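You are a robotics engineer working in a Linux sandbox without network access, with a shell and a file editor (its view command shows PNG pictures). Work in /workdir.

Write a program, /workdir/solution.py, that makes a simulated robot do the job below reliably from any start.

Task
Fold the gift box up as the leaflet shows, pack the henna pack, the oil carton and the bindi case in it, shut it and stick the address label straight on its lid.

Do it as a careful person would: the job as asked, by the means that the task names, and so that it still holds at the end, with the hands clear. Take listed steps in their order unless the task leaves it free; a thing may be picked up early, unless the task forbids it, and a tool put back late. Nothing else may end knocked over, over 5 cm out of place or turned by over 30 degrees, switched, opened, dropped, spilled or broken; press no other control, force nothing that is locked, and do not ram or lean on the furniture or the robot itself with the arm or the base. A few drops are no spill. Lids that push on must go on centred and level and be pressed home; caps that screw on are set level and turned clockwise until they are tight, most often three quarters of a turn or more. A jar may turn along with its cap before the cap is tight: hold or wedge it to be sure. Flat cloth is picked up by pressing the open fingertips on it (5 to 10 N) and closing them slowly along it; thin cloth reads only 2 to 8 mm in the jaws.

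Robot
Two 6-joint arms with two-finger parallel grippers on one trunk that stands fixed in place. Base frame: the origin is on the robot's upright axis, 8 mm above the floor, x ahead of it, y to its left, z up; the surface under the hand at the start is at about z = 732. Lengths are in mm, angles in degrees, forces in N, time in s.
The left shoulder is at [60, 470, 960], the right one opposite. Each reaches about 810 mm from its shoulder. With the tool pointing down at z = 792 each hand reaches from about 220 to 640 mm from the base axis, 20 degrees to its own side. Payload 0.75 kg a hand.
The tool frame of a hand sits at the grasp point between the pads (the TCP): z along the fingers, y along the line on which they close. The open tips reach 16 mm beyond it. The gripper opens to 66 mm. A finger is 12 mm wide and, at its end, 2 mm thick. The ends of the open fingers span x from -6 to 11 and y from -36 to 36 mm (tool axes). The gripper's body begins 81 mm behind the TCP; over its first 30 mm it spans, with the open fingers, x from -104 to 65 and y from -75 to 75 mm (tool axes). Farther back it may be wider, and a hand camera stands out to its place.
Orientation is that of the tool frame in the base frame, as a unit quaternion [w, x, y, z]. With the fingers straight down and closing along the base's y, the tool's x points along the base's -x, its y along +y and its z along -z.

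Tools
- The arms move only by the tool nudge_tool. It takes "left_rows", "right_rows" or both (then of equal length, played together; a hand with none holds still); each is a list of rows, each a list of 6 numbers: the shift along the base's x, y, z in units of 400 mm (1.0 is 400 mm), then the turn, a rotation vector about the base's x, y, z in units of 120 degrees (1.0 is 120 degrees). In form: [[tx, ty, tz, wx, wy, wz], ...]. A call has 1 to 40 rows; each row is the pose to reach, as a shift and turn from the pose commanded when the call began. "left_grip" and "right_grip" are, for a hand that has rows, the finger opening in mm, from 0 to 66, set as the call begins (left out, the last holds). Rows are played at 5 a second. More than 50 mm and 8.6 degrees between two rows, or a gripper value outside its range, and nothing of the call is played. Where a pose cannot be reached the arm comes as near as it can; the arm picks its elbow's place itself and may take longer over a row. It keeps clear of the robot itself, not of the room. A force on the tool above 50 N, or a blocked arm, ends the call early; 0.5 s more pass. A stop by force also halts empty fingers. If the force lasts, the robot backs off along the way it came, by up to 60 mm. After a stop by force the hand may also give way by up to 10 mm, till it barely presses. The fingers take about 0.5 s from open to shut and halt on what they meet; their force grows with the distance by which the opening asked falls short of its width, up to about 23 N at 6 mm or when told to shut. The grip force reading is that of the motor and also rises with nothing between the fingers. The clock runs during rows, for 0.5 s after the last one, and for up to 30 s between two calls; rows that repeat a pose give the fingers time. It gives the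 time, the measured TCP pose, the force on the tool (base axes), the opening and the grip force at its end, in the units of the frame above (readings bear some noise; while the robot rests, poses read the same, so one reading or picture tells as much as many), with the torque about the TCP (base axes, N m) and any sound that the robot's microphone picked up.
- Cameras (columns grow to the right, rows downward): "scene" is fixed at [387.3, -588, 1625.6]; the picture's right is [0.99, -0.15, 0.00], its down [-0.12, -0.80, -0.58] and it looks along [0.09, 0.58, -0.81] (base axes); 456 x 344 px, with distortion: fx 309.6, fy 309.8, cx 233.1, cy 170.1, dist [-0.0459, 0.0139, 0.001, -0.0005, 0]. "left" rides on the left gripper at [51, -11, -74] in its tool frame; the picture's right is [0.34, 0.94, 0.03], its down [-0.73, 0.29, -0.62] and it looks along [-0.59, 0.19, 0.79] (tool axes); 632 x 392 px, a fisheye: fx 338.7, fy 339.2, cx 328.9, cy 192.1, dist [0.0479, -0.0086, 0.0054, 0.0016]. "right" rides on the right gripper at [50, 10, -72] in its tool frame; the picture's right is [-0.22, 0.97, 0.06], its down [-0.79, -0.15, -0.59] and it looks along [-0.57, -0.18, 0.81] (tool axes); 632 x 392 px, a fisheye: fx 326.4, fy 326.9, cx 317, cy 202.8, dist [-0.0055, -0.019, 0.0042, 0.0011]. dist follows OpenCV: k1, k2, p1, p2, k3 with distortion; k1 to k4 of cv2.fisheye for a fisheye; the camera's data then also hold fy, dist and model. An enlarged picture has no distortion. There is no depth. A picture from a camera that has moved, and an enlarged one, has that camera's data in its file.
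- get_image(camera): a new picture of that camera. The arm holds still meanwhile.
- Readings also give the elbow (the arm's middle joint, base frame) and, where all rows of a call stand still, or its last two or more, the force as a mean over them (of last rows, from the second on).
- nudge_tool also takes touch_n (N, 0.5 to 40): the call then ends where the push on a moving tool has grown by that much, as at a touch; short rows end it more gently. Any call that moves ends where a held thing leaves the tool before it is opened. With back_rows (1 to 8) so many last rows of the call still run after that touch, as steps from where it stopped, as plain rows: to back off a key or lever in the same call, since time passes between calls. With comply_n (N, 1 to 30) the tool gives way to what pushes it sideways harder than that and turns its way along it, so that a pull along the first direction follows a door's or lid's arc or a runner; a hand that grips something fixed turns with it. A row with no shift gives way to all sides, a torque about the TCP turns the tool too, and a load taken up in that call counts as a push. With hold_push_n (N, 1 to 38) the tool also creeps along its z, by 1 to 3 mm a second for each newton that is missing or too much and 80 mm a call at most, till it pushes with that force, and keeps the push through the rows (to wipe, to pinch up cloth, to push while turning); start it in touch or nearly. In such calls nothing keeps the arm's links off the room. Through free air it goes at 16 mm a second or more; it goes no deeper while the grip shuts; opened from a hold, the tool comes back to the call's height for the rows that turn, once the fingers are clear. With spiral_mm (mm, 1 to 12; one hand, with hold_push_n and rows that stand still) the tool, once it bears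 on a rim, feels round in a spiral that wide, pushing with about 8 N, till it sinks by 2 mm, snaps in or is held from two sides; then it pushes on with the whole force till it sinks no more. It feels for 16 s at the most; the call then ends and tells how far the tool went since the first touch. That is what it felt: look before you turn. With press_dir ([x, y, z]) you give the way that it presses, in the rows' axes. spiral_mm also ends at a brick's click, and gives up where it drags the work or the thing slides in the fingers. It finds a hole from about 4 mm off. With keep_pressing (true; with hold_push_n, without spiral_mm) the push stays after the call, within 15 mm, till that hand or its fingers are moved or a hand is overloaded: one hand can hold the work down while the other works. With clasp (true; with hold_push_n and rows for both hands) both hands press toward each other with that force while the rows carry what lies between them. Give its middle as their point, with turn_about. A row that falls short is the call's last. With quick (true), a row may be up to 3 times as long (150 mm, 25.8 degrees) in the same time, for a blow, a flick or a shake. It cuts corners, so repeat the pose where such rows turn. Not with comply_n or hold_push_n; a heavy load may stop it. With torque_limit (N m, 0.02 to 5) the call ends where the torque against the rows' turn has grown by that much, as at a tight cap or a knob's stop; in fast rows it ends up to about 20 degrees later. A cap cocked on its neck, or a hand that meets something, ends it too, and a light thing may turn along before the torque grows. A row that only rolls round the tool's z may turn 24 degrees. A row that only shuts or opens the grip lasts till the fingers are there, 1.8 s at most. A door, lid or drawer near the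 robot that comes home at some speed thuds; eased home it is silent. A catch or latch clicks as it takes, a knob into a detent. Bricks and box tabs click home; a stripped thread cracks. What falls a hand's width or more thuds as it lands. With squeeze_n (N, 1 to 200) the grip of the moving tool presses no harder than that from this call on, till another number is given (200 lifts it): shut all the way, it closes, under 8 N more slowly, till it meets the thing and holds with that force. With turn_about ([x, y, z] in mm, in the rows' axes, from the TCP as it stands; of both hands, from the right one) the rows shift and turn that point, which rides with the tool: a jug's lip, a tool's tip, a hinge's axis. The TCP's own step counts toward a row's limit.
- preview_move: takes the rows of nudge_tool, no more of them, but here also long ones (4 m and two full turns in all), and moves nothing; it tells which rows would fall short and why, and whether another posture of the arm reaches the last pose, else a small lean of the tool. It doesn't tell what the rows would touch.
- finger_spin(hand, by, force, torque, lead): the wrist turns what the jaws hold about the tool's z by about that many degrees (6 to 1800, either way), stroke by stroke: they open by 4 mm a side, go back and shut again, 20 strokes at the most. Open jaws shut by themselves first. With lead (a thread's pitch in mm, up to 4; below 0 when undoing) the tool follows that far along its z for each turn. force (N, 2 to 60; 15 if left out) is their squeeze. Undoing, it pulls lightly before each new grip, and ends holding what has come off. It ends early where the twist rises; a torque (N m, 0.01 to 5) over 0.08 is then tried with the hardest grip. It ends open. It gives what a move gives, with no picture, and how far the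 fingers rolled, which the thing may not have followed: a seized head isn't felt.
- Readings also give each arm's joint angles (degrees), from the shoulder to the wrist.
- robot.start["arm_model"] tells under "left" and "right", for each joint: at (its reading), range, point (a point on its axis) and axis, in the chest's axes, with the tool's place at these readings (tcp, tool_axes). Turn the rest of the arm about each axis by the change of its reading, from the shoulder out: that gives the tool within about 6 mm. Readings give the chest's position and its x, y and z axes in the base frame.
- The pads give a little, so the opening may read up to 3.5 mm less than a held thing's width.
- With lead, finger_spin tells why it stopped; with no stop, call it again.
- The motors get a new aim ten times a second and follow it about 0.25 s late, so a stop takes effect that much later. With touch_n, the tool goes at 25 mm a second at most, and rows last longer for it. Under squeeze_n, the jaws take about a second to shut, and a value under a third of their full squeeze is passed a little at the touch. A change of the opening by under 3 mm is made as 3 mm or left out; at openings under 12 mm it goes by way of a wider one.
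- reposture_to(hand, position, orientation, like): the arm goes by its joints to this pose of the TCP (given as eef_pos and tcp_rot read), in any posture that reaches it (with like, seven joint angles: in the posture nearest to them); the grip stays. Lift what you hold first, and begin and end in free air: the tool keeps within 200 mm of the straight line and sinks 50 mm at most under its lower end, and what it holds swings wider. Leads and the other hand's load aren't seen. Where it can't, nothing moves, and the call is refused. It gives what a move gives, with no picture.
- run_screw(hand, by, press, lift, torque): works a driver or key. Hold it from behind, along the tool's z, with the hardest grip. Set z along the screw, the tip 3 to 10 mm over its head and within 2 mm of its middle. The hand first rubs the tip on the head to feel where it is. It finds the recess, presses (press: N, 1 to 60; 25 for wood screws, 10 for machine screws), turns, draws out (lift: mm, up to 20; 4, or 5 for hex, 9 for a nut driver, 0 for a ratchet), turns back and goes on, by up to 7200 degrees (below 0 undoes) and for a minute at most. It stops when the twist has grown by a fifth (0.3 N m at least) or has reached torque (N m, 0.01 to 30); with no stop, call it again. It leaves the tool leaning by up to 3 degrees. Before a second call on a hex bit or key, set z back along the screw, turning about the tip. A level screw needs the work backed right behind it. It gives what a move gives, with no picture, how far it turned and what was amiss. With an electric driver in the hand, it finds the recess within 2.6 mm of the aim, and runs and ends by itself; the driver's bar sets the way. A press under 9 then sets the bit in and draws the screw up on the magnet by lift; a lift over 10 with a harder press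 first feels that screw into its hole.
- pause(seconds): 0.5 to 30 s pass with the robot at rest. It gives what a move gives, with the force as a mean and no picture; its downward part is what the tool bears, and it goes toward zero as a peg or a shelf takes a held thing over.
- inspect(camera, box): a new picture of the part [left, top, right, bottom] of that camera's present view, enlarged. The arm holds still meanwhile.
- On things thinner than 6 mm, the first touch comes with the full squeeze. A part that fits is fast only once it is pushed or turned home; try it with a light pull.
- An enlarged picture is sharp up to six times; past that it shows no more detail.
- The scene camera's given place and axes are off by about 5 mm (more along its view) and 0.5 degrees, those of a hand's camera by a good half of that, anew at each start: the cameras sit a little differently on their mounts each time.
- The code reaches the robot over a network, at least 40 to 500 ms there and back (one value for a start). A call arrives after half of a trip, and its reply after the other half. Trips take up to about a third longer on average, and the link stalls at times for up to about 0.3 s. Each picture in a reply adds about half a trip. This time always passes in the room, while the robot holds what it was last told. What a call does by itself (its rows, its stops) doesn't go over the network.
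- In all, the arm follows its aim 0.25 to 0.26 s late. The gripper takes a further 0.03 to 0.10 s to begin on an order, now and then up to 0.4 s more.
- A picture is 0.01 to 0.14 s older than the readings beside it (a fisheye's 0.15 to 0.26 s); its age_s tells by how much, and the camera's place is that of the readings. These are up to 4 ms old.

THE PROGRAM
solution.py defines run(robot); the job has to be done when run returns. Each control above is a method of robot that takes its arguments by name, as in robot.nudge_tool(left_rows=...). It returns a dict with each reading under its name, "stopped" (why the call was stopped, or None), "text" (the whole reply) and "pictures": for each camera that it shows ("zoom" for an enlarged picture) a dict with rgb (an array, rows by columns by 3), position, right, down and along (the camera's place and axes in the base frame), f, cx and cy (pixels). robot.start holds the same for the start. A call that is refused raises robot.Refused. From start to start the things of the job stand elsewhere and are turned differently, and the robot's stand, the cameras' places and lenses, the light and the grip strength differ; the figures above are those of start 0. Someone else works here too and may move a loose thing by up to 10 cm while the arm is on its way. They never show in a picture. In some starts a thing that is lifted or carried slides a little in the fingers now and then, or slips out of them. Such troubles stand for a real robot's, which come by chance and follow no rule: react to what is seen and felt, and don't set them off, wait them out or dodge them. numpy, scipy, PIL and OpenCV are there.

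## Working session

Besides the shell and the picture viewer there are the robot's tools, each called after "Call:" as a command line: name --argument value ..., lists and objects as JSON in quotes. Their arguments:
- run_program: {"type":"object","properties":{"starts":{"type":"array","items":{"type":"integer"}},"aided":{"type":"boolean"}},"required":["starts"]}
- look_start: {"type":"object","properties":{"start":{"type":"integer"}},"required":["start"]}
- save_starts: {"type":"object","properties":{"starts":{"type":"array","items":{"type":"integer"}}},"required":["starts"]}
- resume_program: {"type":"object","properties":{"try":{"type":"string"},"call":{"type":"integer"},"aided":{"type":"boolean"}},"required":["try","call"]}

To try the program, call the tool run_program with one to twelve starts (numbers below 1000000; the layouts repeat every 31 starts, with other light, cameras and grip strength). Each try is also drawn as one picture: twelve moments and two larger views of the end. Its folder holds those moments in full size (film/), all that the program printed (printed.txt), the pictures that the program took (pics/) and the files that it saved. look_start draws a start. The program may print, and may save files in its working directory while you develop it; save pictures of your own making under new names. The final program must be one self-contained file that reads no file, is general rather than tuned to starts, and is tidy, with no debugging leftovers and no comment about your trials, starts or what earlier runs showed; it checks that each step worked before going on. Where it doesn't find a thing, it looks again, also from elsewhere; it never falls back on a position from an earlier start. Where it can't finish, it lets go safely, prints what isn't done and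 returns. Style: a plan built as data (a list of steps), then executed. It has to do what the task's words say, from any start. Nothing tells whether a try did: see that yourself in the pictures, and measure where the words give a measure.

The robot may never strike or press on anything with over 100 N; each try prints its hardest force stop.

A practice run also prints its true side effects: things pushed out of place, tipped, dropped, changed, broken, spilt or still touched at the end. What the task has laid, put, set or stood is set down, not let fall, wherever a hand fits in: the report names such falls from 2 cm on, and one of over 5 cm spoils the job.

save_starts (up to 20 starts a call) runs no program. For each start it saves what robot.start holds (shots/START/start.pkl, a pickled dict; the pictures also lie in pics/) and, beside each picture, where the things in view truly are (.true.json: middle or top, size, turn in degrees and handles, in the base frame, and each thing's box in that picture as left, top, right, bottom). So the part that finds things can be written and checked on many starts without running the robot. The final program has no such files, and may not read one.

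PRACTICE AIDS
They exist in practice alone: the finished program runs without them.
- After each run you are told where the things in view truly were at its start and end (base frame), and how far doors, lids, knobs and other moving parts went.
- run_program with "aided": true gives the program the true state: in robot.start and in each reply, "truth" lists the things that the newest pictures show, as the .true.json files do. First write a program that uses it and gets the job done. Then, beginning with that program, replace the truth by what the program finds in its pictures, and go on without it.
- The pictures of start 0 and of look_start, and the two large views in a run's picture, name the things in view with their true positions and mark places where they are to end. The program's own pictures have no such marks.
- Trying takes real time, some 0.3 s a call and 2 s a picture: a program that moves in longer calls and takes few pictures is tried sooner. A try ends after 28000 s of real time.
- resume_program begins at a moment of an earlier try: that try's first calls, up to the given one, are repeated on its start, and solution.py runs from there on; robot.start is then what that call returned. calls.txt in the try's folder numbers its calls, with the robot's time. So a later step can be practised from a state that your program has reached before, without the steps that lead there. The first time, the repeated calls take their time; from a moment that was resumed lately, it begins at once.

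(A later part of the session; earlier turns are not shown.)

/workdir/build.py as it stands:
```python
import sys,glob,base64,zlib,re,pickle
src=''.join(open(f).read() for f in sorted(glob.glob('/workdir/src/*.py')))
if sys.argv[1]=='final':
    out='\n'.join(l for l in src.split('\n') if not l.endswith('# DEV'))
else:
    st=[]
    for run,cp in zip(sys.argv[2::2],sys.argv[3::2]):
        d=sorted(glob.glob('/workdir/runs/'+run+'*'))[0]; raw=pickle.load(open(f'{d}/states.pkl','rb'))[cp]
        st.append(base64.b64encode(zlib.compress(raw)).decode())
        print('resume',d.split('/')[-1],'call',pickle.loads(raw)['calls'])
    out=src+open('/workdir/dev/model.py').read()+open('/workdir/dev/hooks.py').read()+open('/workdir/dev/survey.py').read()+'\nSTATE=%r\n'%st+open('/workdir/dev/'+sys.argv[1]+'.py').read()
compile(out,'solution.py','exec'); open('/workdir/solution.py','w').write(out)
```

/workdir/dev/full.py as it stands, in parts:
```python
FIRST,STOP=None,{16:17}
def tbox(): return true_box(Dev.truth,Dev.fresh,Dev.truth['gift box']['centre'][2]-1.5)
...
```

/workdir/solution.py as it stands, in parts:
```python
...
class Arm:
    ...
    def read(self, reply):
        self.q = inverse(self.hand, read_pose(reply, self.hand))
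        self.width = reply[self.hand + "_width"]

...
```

```bash
cd /workdir && sed -i 's/^FIRST,STOP=None,{16:17}/FIRST,STOP=None,{}/' dev/full.py && python3 build.py final && python3 - <<'E'
import ast,re,collections
src=open('/workdir/solution.py').read(); t=ast.parse(src)
names=collections.Counter()
for n in ast.walk(t):
    if isinstance(n,ast.Name) and isinstance(n.ctx,ast.Load): names[n.id]+=1
    if isinstance(n,ast.Attribute) and isinstance(n.ctx,ast.Load): names[n.attr]+=1
for n in ast.walk(t):
    if isinstance(n,(ast.FunctionDef,ast.ClassDef)) and not names[n.name] and not n.name.startswith('__'): print('unused def',n.name,n.lineno)
    if isinstance(n,(ast.Import,ast.ImportFrom)):
        for a in n.names:
            if not names[(a.asname or a.name).split('.')[0]]: print('unused import',a.name)
    if isinstance(n,ast.Attribute) and isinstance(n.ctx,ast.Store) and not names[n.attr]: print('unused attr',n.attr,n.lineno)
for n in t.body:
    if isinstance(n,ast.Assign):
        for x in ast.walk(n):
            if isinstance(x,ast.Name) and isinstance(x.ctx,ast.Store) and not names[x.id]: print('unused const',x.id,x.lineno)
for f in ast.walk(t):
    if isinstance(f,ast.FunctionDef):
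        loads={x.id for x in ast.walk(f) if isinstance(x,ast.Name) and isinstance(x.ctx,ast.Load)}
        for x in ast.walk(f):
            if isinstance(x,ast.Name) and isinstance(x.ctx,ast.Store) and x.id not in loads and x.id!='_': print('unused local',f.name,x.id,x.lineno)
        for a in f.args.args+f.args.kwonlyargs:
            if a.arg not in loads and a.arg!='self': print('unused arg',f.name,a.arg)
import builtins
defined=set(dir(builtins))
for n in ast.walk(t):
    if isinstance(n,(ast.FunctionDef,ast.ClassDef)): defined.add(n.name)
    if isinstance(n,ast.Name) and isinstance(n.ctx,ast.Store): defined.add(n.id)
    if isinstance(n,ast.arg): defined.add(n.arg)
    if isinstance(n,(ast.Import,ast.ImportFrom)):
        for a in n.names: defined.add((a.asname or a.name).split('.')[0])
    if isinstance(n,ast.ExceptHandler) and n.name: defined.add(n.name)
for n in ast.walk(t):
    if isinstance(n,ast.Name) and isinstance(n.ctx,ast.Load) and n.id not in defined: print('UNDEFINED',n.id,n.lineno)
for i,l in enumerate(src.split('\n'),1):
    if len(l)>140: print('long',i,len(l))
E
sed -n 1,520p solution.py
```

```text
unused def run 1847
long 701 149
long 1165 142
long 1168 146
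long 1510 147
long 1523 143
"""Fold a roll-end gift box, pack three gifts in it, shut it and label its lid.

Lengths are in mm and angles in degrees. A pose is a pair (position, rotation matrix).
The box frame has its origin on the table under the middle of the box's floor,
x from the front wall to the back wall, y to the left and z up.
"""
import collections
import contextlib
import copy
import functools
import itertools
import re

import cv2
import numpy as np
from scipy import ndimage as ndi
from scipy.optimize import least_squares
from scipy.spatial.transform import Rotation

HANDS = ("left", "right")
SIDE = {"left": 1.0, "right": -1.0}
OTHER = {"left": "right", "right": "left"}


class Failed(Exception):
    """A step did not work and cannot be mended."""


# ---------------------------------------------------------------- geometry

def vec(*values):
    return np.array(values, float)


def unit(v):
    return v / np.linalg.norm(v, axis=-1, keepdims=True)


def cos(angle):
    return np.cos(np.radians(angle))


def sin(angle):
    return np.sin(np.radians(angle))


def atan2(y, x):
    return np.degrees(np.arctan2(y, x))


def acos(c):
    return np.degrees(np.arccos(np.clip(c, -1, 1)))


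def wrap(angle, period=360.0):
    return (angle + period / 2) % period - period / 2


def rx(a):
    return np.array([[1, 0, 0], [0, cos(a), -sin(a)], [0, sin(a), cos(a)]])


def ry(a):
    return np.array([[cos(a), 0, sin(a)], [0, 1, 0], [-sin(a), 0, cos(a)]])


def rz(a):
    return np.array([[cos(a), -sin(a), 0], [sin(a), cos(a), 0], [0, 0, 1]])


def turn_of(matrix):
    return Rotation.from_matrix(matrix).as_rotvec(degrees=True)


def matrix_of(turn):
    return Rotation.from_rotvec(turn, degrees=True).as_matrix()


def compose(a, b):
    return a[0] + a[1] @ b[0], a[1] @ b[1]


def invert(a):
    return -a[1].T @ a[0], a[1].T


def apply(pose, points):
    return np.asarray(points, float) @ pose[1].T + pose[0]


def blend(a, b, share):
    return a[0] + share * (b[0] - a[0]), matrix_of(share * turn_of(b[1] @ a[1].T)) @ a[1]


def yaw_of(pose):
    return atan2(pose[1][1, 0], pose[1][0, 0])


def apart(a, b):
    return np.linalg.norm(a[0] - b[0]) + 2 * abs(wrap(yaw_of(a) - yaw_of(b)))


UP = vec(0, 0, 1)
DOWN = ry(180)

# ---------------------------------------------------------------- arm kinematics

UPPER_ARM, FOREARM, WRIST_TO_TCP, ELBOW_CRANK = 305.94, 300.0, 199.8, 11.31
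TCP_TO_TIP = 16.0
JOINT_LOW = vec(-173, -100, 22, -173, 8, -173)
JOINT_HIGH = vec(173, 68, 174, 173, 123, 173)


def shoulder(hand):
    return vec(60, 470 * SIDE[hand], 960)


def chain(hand, q):
    """The TCP pose, and a point on each joint's axis and that axis."""
    s = -SIDE[hand]
    waist = rz(s * q[0])
    fore = waist @ ry(q[1] + q[2])
    rolled = fore @ rz(s * q[3])
    tool = rolled @ ry(q[4]) @ rz(s * q[5])
    root = shoulder(hand)
    elbow = root + waist @ ry(q[1] + ELBOW_CRANK)[:, 2] * UPPER_ARM
    wrist = elbow + fore[:, 2] * FOREARM
    points = np.array([root, root, elbow, wrist, wrist, wrist])
    axes = np.array([s * UP, waist[:, 1], waist[:, 1], s * fore[:, 2], rolled[:, 1], s * tool[:, 2]])
    return (wrist + tool[:, 2] * WRIST_TO_TCP, tool), points, axes


def forward(hand, q):
    return chain(hand, q)[0]


def inverse(hand, pose):
    """Joint angles, elbow up, for a TCP pose."""
    s = -SIDE[hand]
    w = pose[0] - pose[1][:, 2] * WRIST_TO_TCP - shoulder(hand)
    bearing, reach = atan2(w[1], w[0]), np.linalg.norm(w)
    lift = acos((UPPER_ARM ** 2 + reach ** 2 - FOREARM ** 2) / (2 * UPPER_ARM * reach))
    bend = acos((reach ** 2 - UPPER_ARM ** 2 - FOREARM ** 2) / (2 * UPPER_ARM * FOREARM))
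    upper = atan2(np.hypot(w[0], w[1]), w[2]) - lift - ELBOW_CRANK
    elbow = bend + ELBOW_CRANK
    m = (rz(bearing) @ ry(upper + elbow)).T @ pose[1]
    return vec(s * bearing, upper, elbow, s * atan2(m[1, 2], m[0, 2]), acos(m[2, 2]), s * atan2(m[2, 1], -m[2, 0]))


def gravity_load(hand, q):
    """Rough torque of the arm's own weight on each joint, in N m."""
    (_, tool), points, axes = chain(hand, q)
    root, elbow, wrist = points[0], points[2], points[3]
    links = ((0.8, root + 0.7 * (elbow - root), 2), (0.75, elbow + 0.6 * (wrist - elbow), 3),
             (0.9, wrist + tool @ vec(-12, 0, 90), 6))
    load = np.zeros(6)
    for mass, centre, n in links:
        lever = centre - points[:n]
        load[:n] += 0.00981 * mass * (lever[:, 0] * axes[:n, 1] - lever[:, 1] * axes[:n, 0])
    return load


def read_pose(reply, hand):
    w, x, y, z = reply[hand + "_tcp_rot"]
    return vec(*reply[hand + "_eef_pos"]), Rotation.from_quat([x, y, z, w]).as_matrix()


# ---------------------------------------------------------------- motion

# Boxes round the fingers, the rail, the camera, its mount and the wrist, in the fingertips' frame.
HAND_PARTS = np.array([((-19, -50, -40), (16, 50, 0)), ((-29, -61, -90), (27, 61, -40)), ((-38, -78, -120), (20, 78, -90)),
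                       ((35, -30, -125), (65, 30, -86)), ((-110, -24, -155), (-40, 24, -110)), ((-32, -32, -245), (32, 32, -120))])
BODY = np.array([(x, y, z) for y in range(-660, 661, 15)
                 for x, z in ((80, 888), (110, 888), (140, 888), (171, 888), (171, 860), (171, 830), (171, 800))], float)


def clearance(tip, points, load=0.0):
    """How far a hand, with a load of that length across its fingertips, keeps from the nearest of some points."""
    parts = np.concatenate([HAND_PARTS, [((-load / 2 - 5, -25, -30), (load / 2 + 5, 25, 20))]]) if load else HAND_PARTS
    points = apply(invert(tip), points)[:, None]
    return np.maximum(parts[:, 0] - points, points - parts[:, 1]).max(-1).min()


def finger_shapes(width):
    """Points round each finger, in the fingertips' frame."""
    ends = [[(x, y + width / 2, z) for x in xs for y in (-1, thick)] for xs, thick, z in (((-6, 11), 3, 1), ((-25, 19), 24, -55))]
    points = np.linspace(*ends, 5).reshape(-1, 3)
    return points, points * (1, -1, 1)


class Arm:
    """One arm: where its fingertips truly are, and what to command to get them somewhere."""

    SAG = vec(0, -0.15, -0.13, -0.55, -0.4, 0)
    FRICTION = vec(0.28, 0.7, 0.38, 0.1, 0.1, 0.3)
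    COMPLIANCE = vec(0.6, 0.21, 0.26, 0.85, 0.5, 1.5)
    push = np.zeros(3)
    lead = np.zeros(6)
    trims = 12

    def __init__(self, hand, reply):
        self.hand = hand
        self.offset, self.flex, self.shift = np.zeros(6), np.zeros(6), np.zeros(3)
        self.sag, self.friction = self.SAG.copy(), self.FRICTION.copy()
        self.heading = np.zeros(6)
        self.history = []
        self.read(reply)
        self.aim = self.q.copy()
        self.command = forward(hand, self.motor_angles(self.q, self.heading))[0], DOWN

    def read(self, reply):
        self.q = inverse(self.hand, read_pose(reply, self.hand))
        self.width = reply[self.hand + "_width"]

    def tip_at(self, q):
        p, r = forward(self.hand, q + self.offset + self.flex * gravity_load(self.hand, q))
        return p + self.shift + TCP_TO_TIP * r[:, 2], r

    @property
    def tip(self):
        return self.tip_at(self.q)

    @property
    def goal(self):
        return self.tip_at(self.aim)

    def joints_for(self, tip):
        q = inverse(self.hand, (tip[0] - self.shift - TCP_TO_TIP * tip[1][:, 2], tip[1])) - self.offset
        return q - self.flex * gravity_load(self.hand, q - self.flex * gravity_load(self.hand, q))

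    def reaches(self, tip, margin=0.0):
        q = self.joints_for(tip)
        return bool(np.all(q > JOINT_LOW + margin) and np.all(q < JOINT_HIGH - margin))

    def within_reach(self, tip):
        """A pose itself or, if it lies just past a joint's limit, its place at the nearest attitude that the arm can take."""
        def misfit(q):
            position, rotation = self.tip_at(q)
            return np.r_[10 * (position - tip[0]), turn_of(rotation @ tip[1].T)]

        if self.reaches(tip):
            return tip
        limits = JOINT_LOW + 0.1, JOINT_HIGH - 0.1
        fit = least_squares(misfit, np.clip(self.joints_for(tip), *limits), bounds=limits, max_nfev=30)
        if np.linalg.norm(fit.fun) > 6:
            raise Failed(f"the {self.hand} hand cannot reach along its path")
        return self.tip_at(fit.x)

    def motor_angles(self, q, heading):
        return q + self.sag * gravity_load(self.hand, q) + self.friction * heading

    def rows_for(self, steps):
        """Rows that lead the joints by their sag, their friction and the push wanted at each pose."""
        origin, rows = self.command, []
        for tip, self.push in steps:
            q = self.joints_for(tip)
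            _, points, axes = chain(self.hand, q)
            lead = self.COMPLIANCE * np.sum(np.cross(tip[0] - points, self.push) * axes, 1) / 1000
            self.heading = np.clip(self.heading + (q + lead - self.aim - self.lead) / 0.1, -1, 1)
            self.aim, self.lead = q, lead
            wanted = forward(self.hand, self.motor_angles(q, self.heading) + lead)
            stride = np.linalg.norm(wanted[0] - self.command[0]) / 48, np.linalg.norm(turn_of(wanted[1] @ self.command[1].T)) / 8.3
            self.command = blend(self.command, wanted, 1 / max(1, *stride))
            rows.append(np.r_[(self.command[0] - origin[0]) / 400, turn_of(self.command[1] @ origin[1].T) / 120].tolist())
        return rows

    def halt(self):
        """After a stop the robot commands the pose at which the arm stays where it is."""
        self.command = forward(self.hand, self.q + 0.85 * self.sag * gravity_load(self.hand, self.q))
        self.aim, self.push, self.lead, self.heading, self.trims = self.q, np.zeros(3), np.zeros(6), np.zeros(6), 1

    def trim(self):
        """After a move through free air: correct the command's zero by the running mean of the misses."""
        implied = forward(self.hand, self.motor_angles(self.q, self.heading))
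        self.trims = self.trims + 1 if np.linalg.norm(implied[0] - self.command[0]) < 6 else 1
        self.command = blend(self.command, implied, 1 / self.trims)

    def remember(self):
        self.history.append((self.command, self.q, self.heading, gravity_load(self.hand, self.q)))

    def learn_servo(self):
        """Fit sag, friction and the command's zero to the moves remembered in free air."""
        spread = np.r_[[6.0] * 3, [0.3] * 3, 0.001, 0.02, 0.02, 0.1, 0.1, 0.001, 0.3 * self.FRICTION]

        def misfit(x):
            errors = [inverse(self.hand, (p + x[:3], r @ matrix_of(x[3:6]))) - q
                      - (self.SAG + x[6:12]) * load - (self.FRICTION + x[12:]) * heading
                      for (p, r), q, heading, load in self.history]
            return np.r_[(np.array(errors) / vec(0.08, 0.2, 0.2, 0.2, 0.2, 0.2)).ravel(), x / spread]

        x = least_squares(misfit, np.zeros(18), loss="soft_l1", max_nfev=8).x
        self.command = self.command[0] + x[:3], self.command[1] @ matrix_of(x[3:6])
        self.sag, self.friction = self.SAG + x[6:12], self.FRICTION + x[12:]
        self.history = []


class Rig:
    """Both arms, the cameras and the microphone."""

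    heard_click = False

    def __init__(self, robot):
        self.robot = robot
        self.reply = robot.start
        self.arms = {hand: Arm(hand, robot.start) for hand in HANDS}
        self.mounts = {hand: compose(invert(self.arms[hand].tip), camera_pose(robot.start["pictures"][hand]))
                       for hand in HANDS}
        self.given_mounts = dict(self.mounts)

    def spread(self, paths, speed):
        """Each hand's waypoints as one (pose, push) for each row."""
        tips = {hand: [(self.arms[hand].goal, self.arms[hand].push)] for hand in paths}
        for leg in range(max(len(path) for path in paths.values())):
            ends = {}
            for hand, path in paths.items():
                position, rotation, push = (*path[min(leg, len(path) - 1)], np.zeros(3))[:3]
                ends[hand] = *tips[hand][-1], (position, rotation), push
            count = max(max(np.linalg.norm(b[0] - a[0]) / min(speed / 5, 32), np.linalg.norm(g - f) / 5,
                            np.linalg.norm(turn_of(b[1] @ a[1].T)) / min(speed / 10, 5.5)) for a, f, b, g in ends.values())
            count = max(1, int(np.ceil(count - 1e-3)))
            for hand, (a, f, b, g) in ends.items():
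                tips[hand] += [(self.arms[hand].within_reach(blend(a, b, t)), f + t * (g - f)) for t in np.arange(1, count + 1) / count]
        return {hand: poses[1:] for hand, poses in tips.items()}

    def move(self, paths, speed=100.0, grips=None, dwell=0, **options):
        """Lead the fingertips through (position, rotation[, push]) at `speed` mm/s; two paths go in step."""
        tips = {hand: poses + poses[-1:] * dwell for hand, poses in self.spread(paths, speed).items()}
        for first in range(0, len(next(iter(tips.values()))), 40):
            call = {hand + "_rows": self.arms[hand].rows_for(poses[first:first + 40]) for hand, poses in tips.items()}
            call.update({hand + "_grip": float(width) for hand, width in (grips or {}).items() if first == 0})
            self.play(dict(call, **options))
            if self.reply["stopped"]:
                rest = {hand: [(*arm.goal, arm.push)] for hand, arm in self.arms.items()}
                for arm in self.arms.values():
                    arm.halt()
                if "left the tool" not in self.reply["stopped"]:
                    raise Failed("a hand ran into something")
                row = first + int(re.search(r"\d+", self.reply["stopped"]).group())
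                rest.update({hand: [(*pose, push) for pose, push in poses[min(row, len(poses)) - 1:]] for hand, poses in tips.items()})
                return self.move(rest, speed, grips, **options)

    def would_reach(self, hand, pose):
        """Ask the robot whether a hand can go straight to a pose."""
        arm = copy.copy(self.arms[hand])
        if not arm.reaches(pose[:2], 2):
            return False
        rows = arm.rows_for(self.spread({hand: [pose]}, 150)[hand])
        return "fall short" not in self.robot.preview_move(**{hand + "_rows": rows})["text"]

    def play(self, call):
        self.reply = self.robot.nudge_tool(**call)
        for arm in self.arms.values():
            arm.read(self.reply)
        self.heard_click |= "click" in self.reply["text"]
        if "out of reach" in self.reply["text"]:
            raise Failed("a pose was out of reach")

    def grip(self, hand, width, **options):
        self.move({hand: [(*self.arms[hand].goal, self.arms[hand].push)]}, grips={hand: width}, dwell=3, **options)
        return self.arms[hand].width

    def look(self, camera):
        picture = self.robot.get_image(camera=camera)["pictures"][camera]
        pose = compose(self.arms[camera].tip, self.mounts[camera]) if camera in HANDS else camera_pose(picture)
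        view = View(picture, pose)
        for arm in self.arms.values():
            for finger in finger_shapes(arm.width):
                view.hide(apply(arm.tip, finger))
        return view


# ---------------------------------------------------------------- pictures

def camera_pose(picture):
    axes = np.array([picture["right"], picture["down"], picture["along"]], float).T
    return vec(*picture["position"]), Rotation.from_matrix(axes).as_matrix()


def sample(image, pixels):
    """Image values at pixels; NaN outside the picture."""
    grid = pixels.astype(np.float32).reshape(len(pixels), -1, 2)
    values = cv2.remap(image, grid[..., 0], grid[..., 1], cv2.INTER_LINEAR,
                       borderMode=cv2.BORDER_CONSTANT, borderValue=(np.nan,) * 4)
    return values.reshape(pixels.shape[:-1] + image.shape[2:])


class View:
    """A picture with its lens and the camera's pose."""

    def __init__(self, picture, pose):
        self.lens = {key: value for key, value in picture.items() if key != "rgb"}
        self.rgb = np.asarray(picture["rgb"], np.uint8)
        self.pose = pose
        self.fingers = np.zeros(self.rgb.shape[:2], bool)

    def hide(self, points):
        """Mark what a convex part of a hand covers."""
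        seen = apply(invert(self.pose), points)
        if np.sum(seen[:, 2] > 2) > 2:
            hull = cv2.convexHull(np.round(self.pixels(seen[seen[:, 2] > 2])).astype(np.int32))
            self.fingers |= cv2.fillConvexPoly(np.zeros(self.fingers.shape, np.uint8), hull, 1) > 0

    def pixels(self, points):
        """Pixels of points given in the camera's frame."""
        lens = self.lens
        x, y, z = np.moveaxis(points, -1, 0)
        if lens.get("model") == "fisheye":
            radius = np.hypot(x, y) + 1e-9
            angle = np.arctan2(radius, z)
            gain = angle * np.polyval([*lens["dist"][::-1], 1], angle ** 2) / radius
            x, y = x * gain, y * gain
        else:
            x, y = x / np.maximum(z, 1e-3), y / np.maximum(z, 1e-3)
            if "dist" in lens:
                k1, k2, p1, p2, k3 = lens["dist"]
                r2 = x * x + y * y
                gain = np.polyval([k3, k2, k1, 1], r2)
                x, y = (x * gain + 2 * p1 * x * y + p2 * (r2 + 2 * x * x),
                        y * gain + p1 * (r2 + 2 * y * y) + 2 * p2 * x * y)
        return np.stack([lens["cx"] + lens["f"] * x, lens["cy"] + lens.get("fy", lens["f"]) * y], -1)

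    def project(self, points):
        return self.pixels(apply(invert(self.pose), points))

    def smooth(self):
        return cv2.GaussianBlur(self.rgb.astype(np.float32), (0, 0), 0.7)

    def dark(self):
        """Where the robot's own black parts fill the picture."""
        value = self.smooth().max(-1)
        dark = value < 0.42 * np.percentile(value, 75)
        return ndi.binary_dilation(ndi.binary_opening(dark, iterations=2), iterations=3)

    def pinkness(self):
        """High on the card, lower on the table, NaN on the robot."""
        pink = np.log(self.smooth() + 12) @ np.float32([0.3, -1, 0.7])
        pink[self.dark()] = np.nan
        return pink

    def tint(self):
        """Red and blue against green, on a log scale; NaN on the robot."""
        tint = np.log(self.smooth() + 12) @ np.float32([[1, 0], [-1, -1], [0, 1]])
        tint[self.dark()] = np.nan
        return tint

    def slopes(self):
        return np.dstack([ndi.gaussian_filter(self.tint, (0.9, 0.9, 0), order, truncate=2.3) for order in ((0, 1, 0), (1, 0, 0))])

    def rims(self, points, outward, tangents):
        """Pixels of points on edges, and the unit vectors across these edges, outward."""
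        pixels = self.project(points)
        across = unit(self.project(points + tangents) - pixels) @ np.array([[0, 1], [-1, 0]])
        return pixels, across * np.sign(np.sum(across * (self.project(points + outward) - pixels), -1, keepdims=True))

    def fading(self, pixels, across, offsets):
        """How steeply the card's pink fades outward, at offsets from each pixel."""
        slopes = sample(self.slopes, pixels[:, None] + across[:, None] * offsets[:, None])
        drop = -slopes[..., :2] * across[:, None, :1] - slopes[..., 2:] * across[:, None, 1:]
        return np.linalg.norm(np.maximum(drop, 0), axis=-1)


def edge_points(polygon, step=4.0, shortest=5.0, trim=1.5):
    """Points along a flat polygon's sides, and the outward normals there."""
    polygon = np.asarray(polygon, float)
    following = np.roll(polygon, -1, 0)
    winding = np.sign(np.sum(polygon[:, 0] * following[:, 1] - polygon[:, 1] * following[:, 0]))
    points, normals = [], []
    for a, b in zip(polygon, following):
        length = np.linalg.norm(b - a)
        if length >= shortest:
            along, count = (b - a) / length, max(1, int((length - 2 * trim) / step))
            for s in trim + (np.arange(count) + 0.5) / count * (length - 2 * trim):
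                points.append([*(a + along * s), 0])
                normals.append([winding * along[1], -winding * along[0], 0])
    return np.array(points), np.array(normals)


def strongest(response, offsets, reach):
    """For each row, the offset of the highest response, nearer ones preferred, and its height."""
    best = np.clip((response * np.exp(-0.5 * (offsets / reach) ** 2)).argmax(1), 1, len(offsets) - 2)
    before, peak, after = (response[np.arange(len(best)), best + d] for d in (-1, 0, 1))
    fine = np.clip(0.5 * (before - after) / (before - 2 * peak + after - 1e-9), -1, 1)
    return offsets[best] + fine * (offsets[1] - offsets[0]), peak


def steepest_drop(image, pixels, outward, reach):
    """For each pixel, how far outward of it the image drops most steeply, and how steeply."""
    offsets = np.arange(-reach - 3, reach + 3.01, 0.5)
    profiles = sample(image, pixels[:, None] + outward[:, None] * offsets[:, None])
    drop = -ndi.gaussian_filter1d(profiles, 1.6 if reach < 10 else 3, axis=1, order=1, truncate=2.5)
    return strongest(np.nan_to_num(drop)[:, 5:-5], offsets[5:-5], reach)


def search_outline(shades, outline, height, yaws, cell, blur, near=(400, 0), radius=650):
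    """Rough pose of a level outline inside which images are higher than around it; `shades` holds (view, image)."""
    points, normals = edge_points(outline, cell)
    half = int(np.linalg.norm(points, axis=1).max() / cell) + 2
    offsets = cell * np.arange(-(radius // cell) - half, radius // cell + half + 1)
    ground = np.stack(np.meshgrid(near[0] + offsets, near[1] + offsets, height, indexing="ij"), -1)[:, :, 0]
    total, found = 0, []
    for view, image in shades:
        seen = sample(image, view.project(ground))
        slopes = np.nan_to_num(np.dstack([ndi.gaussian_filter(seen, 0.7, order, truncate=2) for order in ((1, 0), (0, 1))]))
        total = total + slopes / (np.linalg.norm(slopes, axis=-1, keepdims=True) + 0.02)
    total = cv2.GaussianBlur(total.astype(np.float32), (0, 0), blur)
    for yaw in yaws:
        template = np.zeros((2 * half + 1, 2 * half + 1, 2), np.float32)
        cells = np.round((points @ rz(yaw).T)[:, :2] / cell).astype(int) + half
        np.add.at(template, tuple(cells.T), -(normals @ rz(yaw).T)[:, :2])
        _, score, _, (j, i) = cv2.minMaxLoc(cv2.matchTemplate(total, template, cv2.TM_CCORR))
        found.append((score, i + half, j + half, yaw))
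    _, i, j, yaw = max(found)
    return ground[i, j], rz(yaw)


# ---------------------------------------------------------------- the flat blank

CARD = 3.0
```

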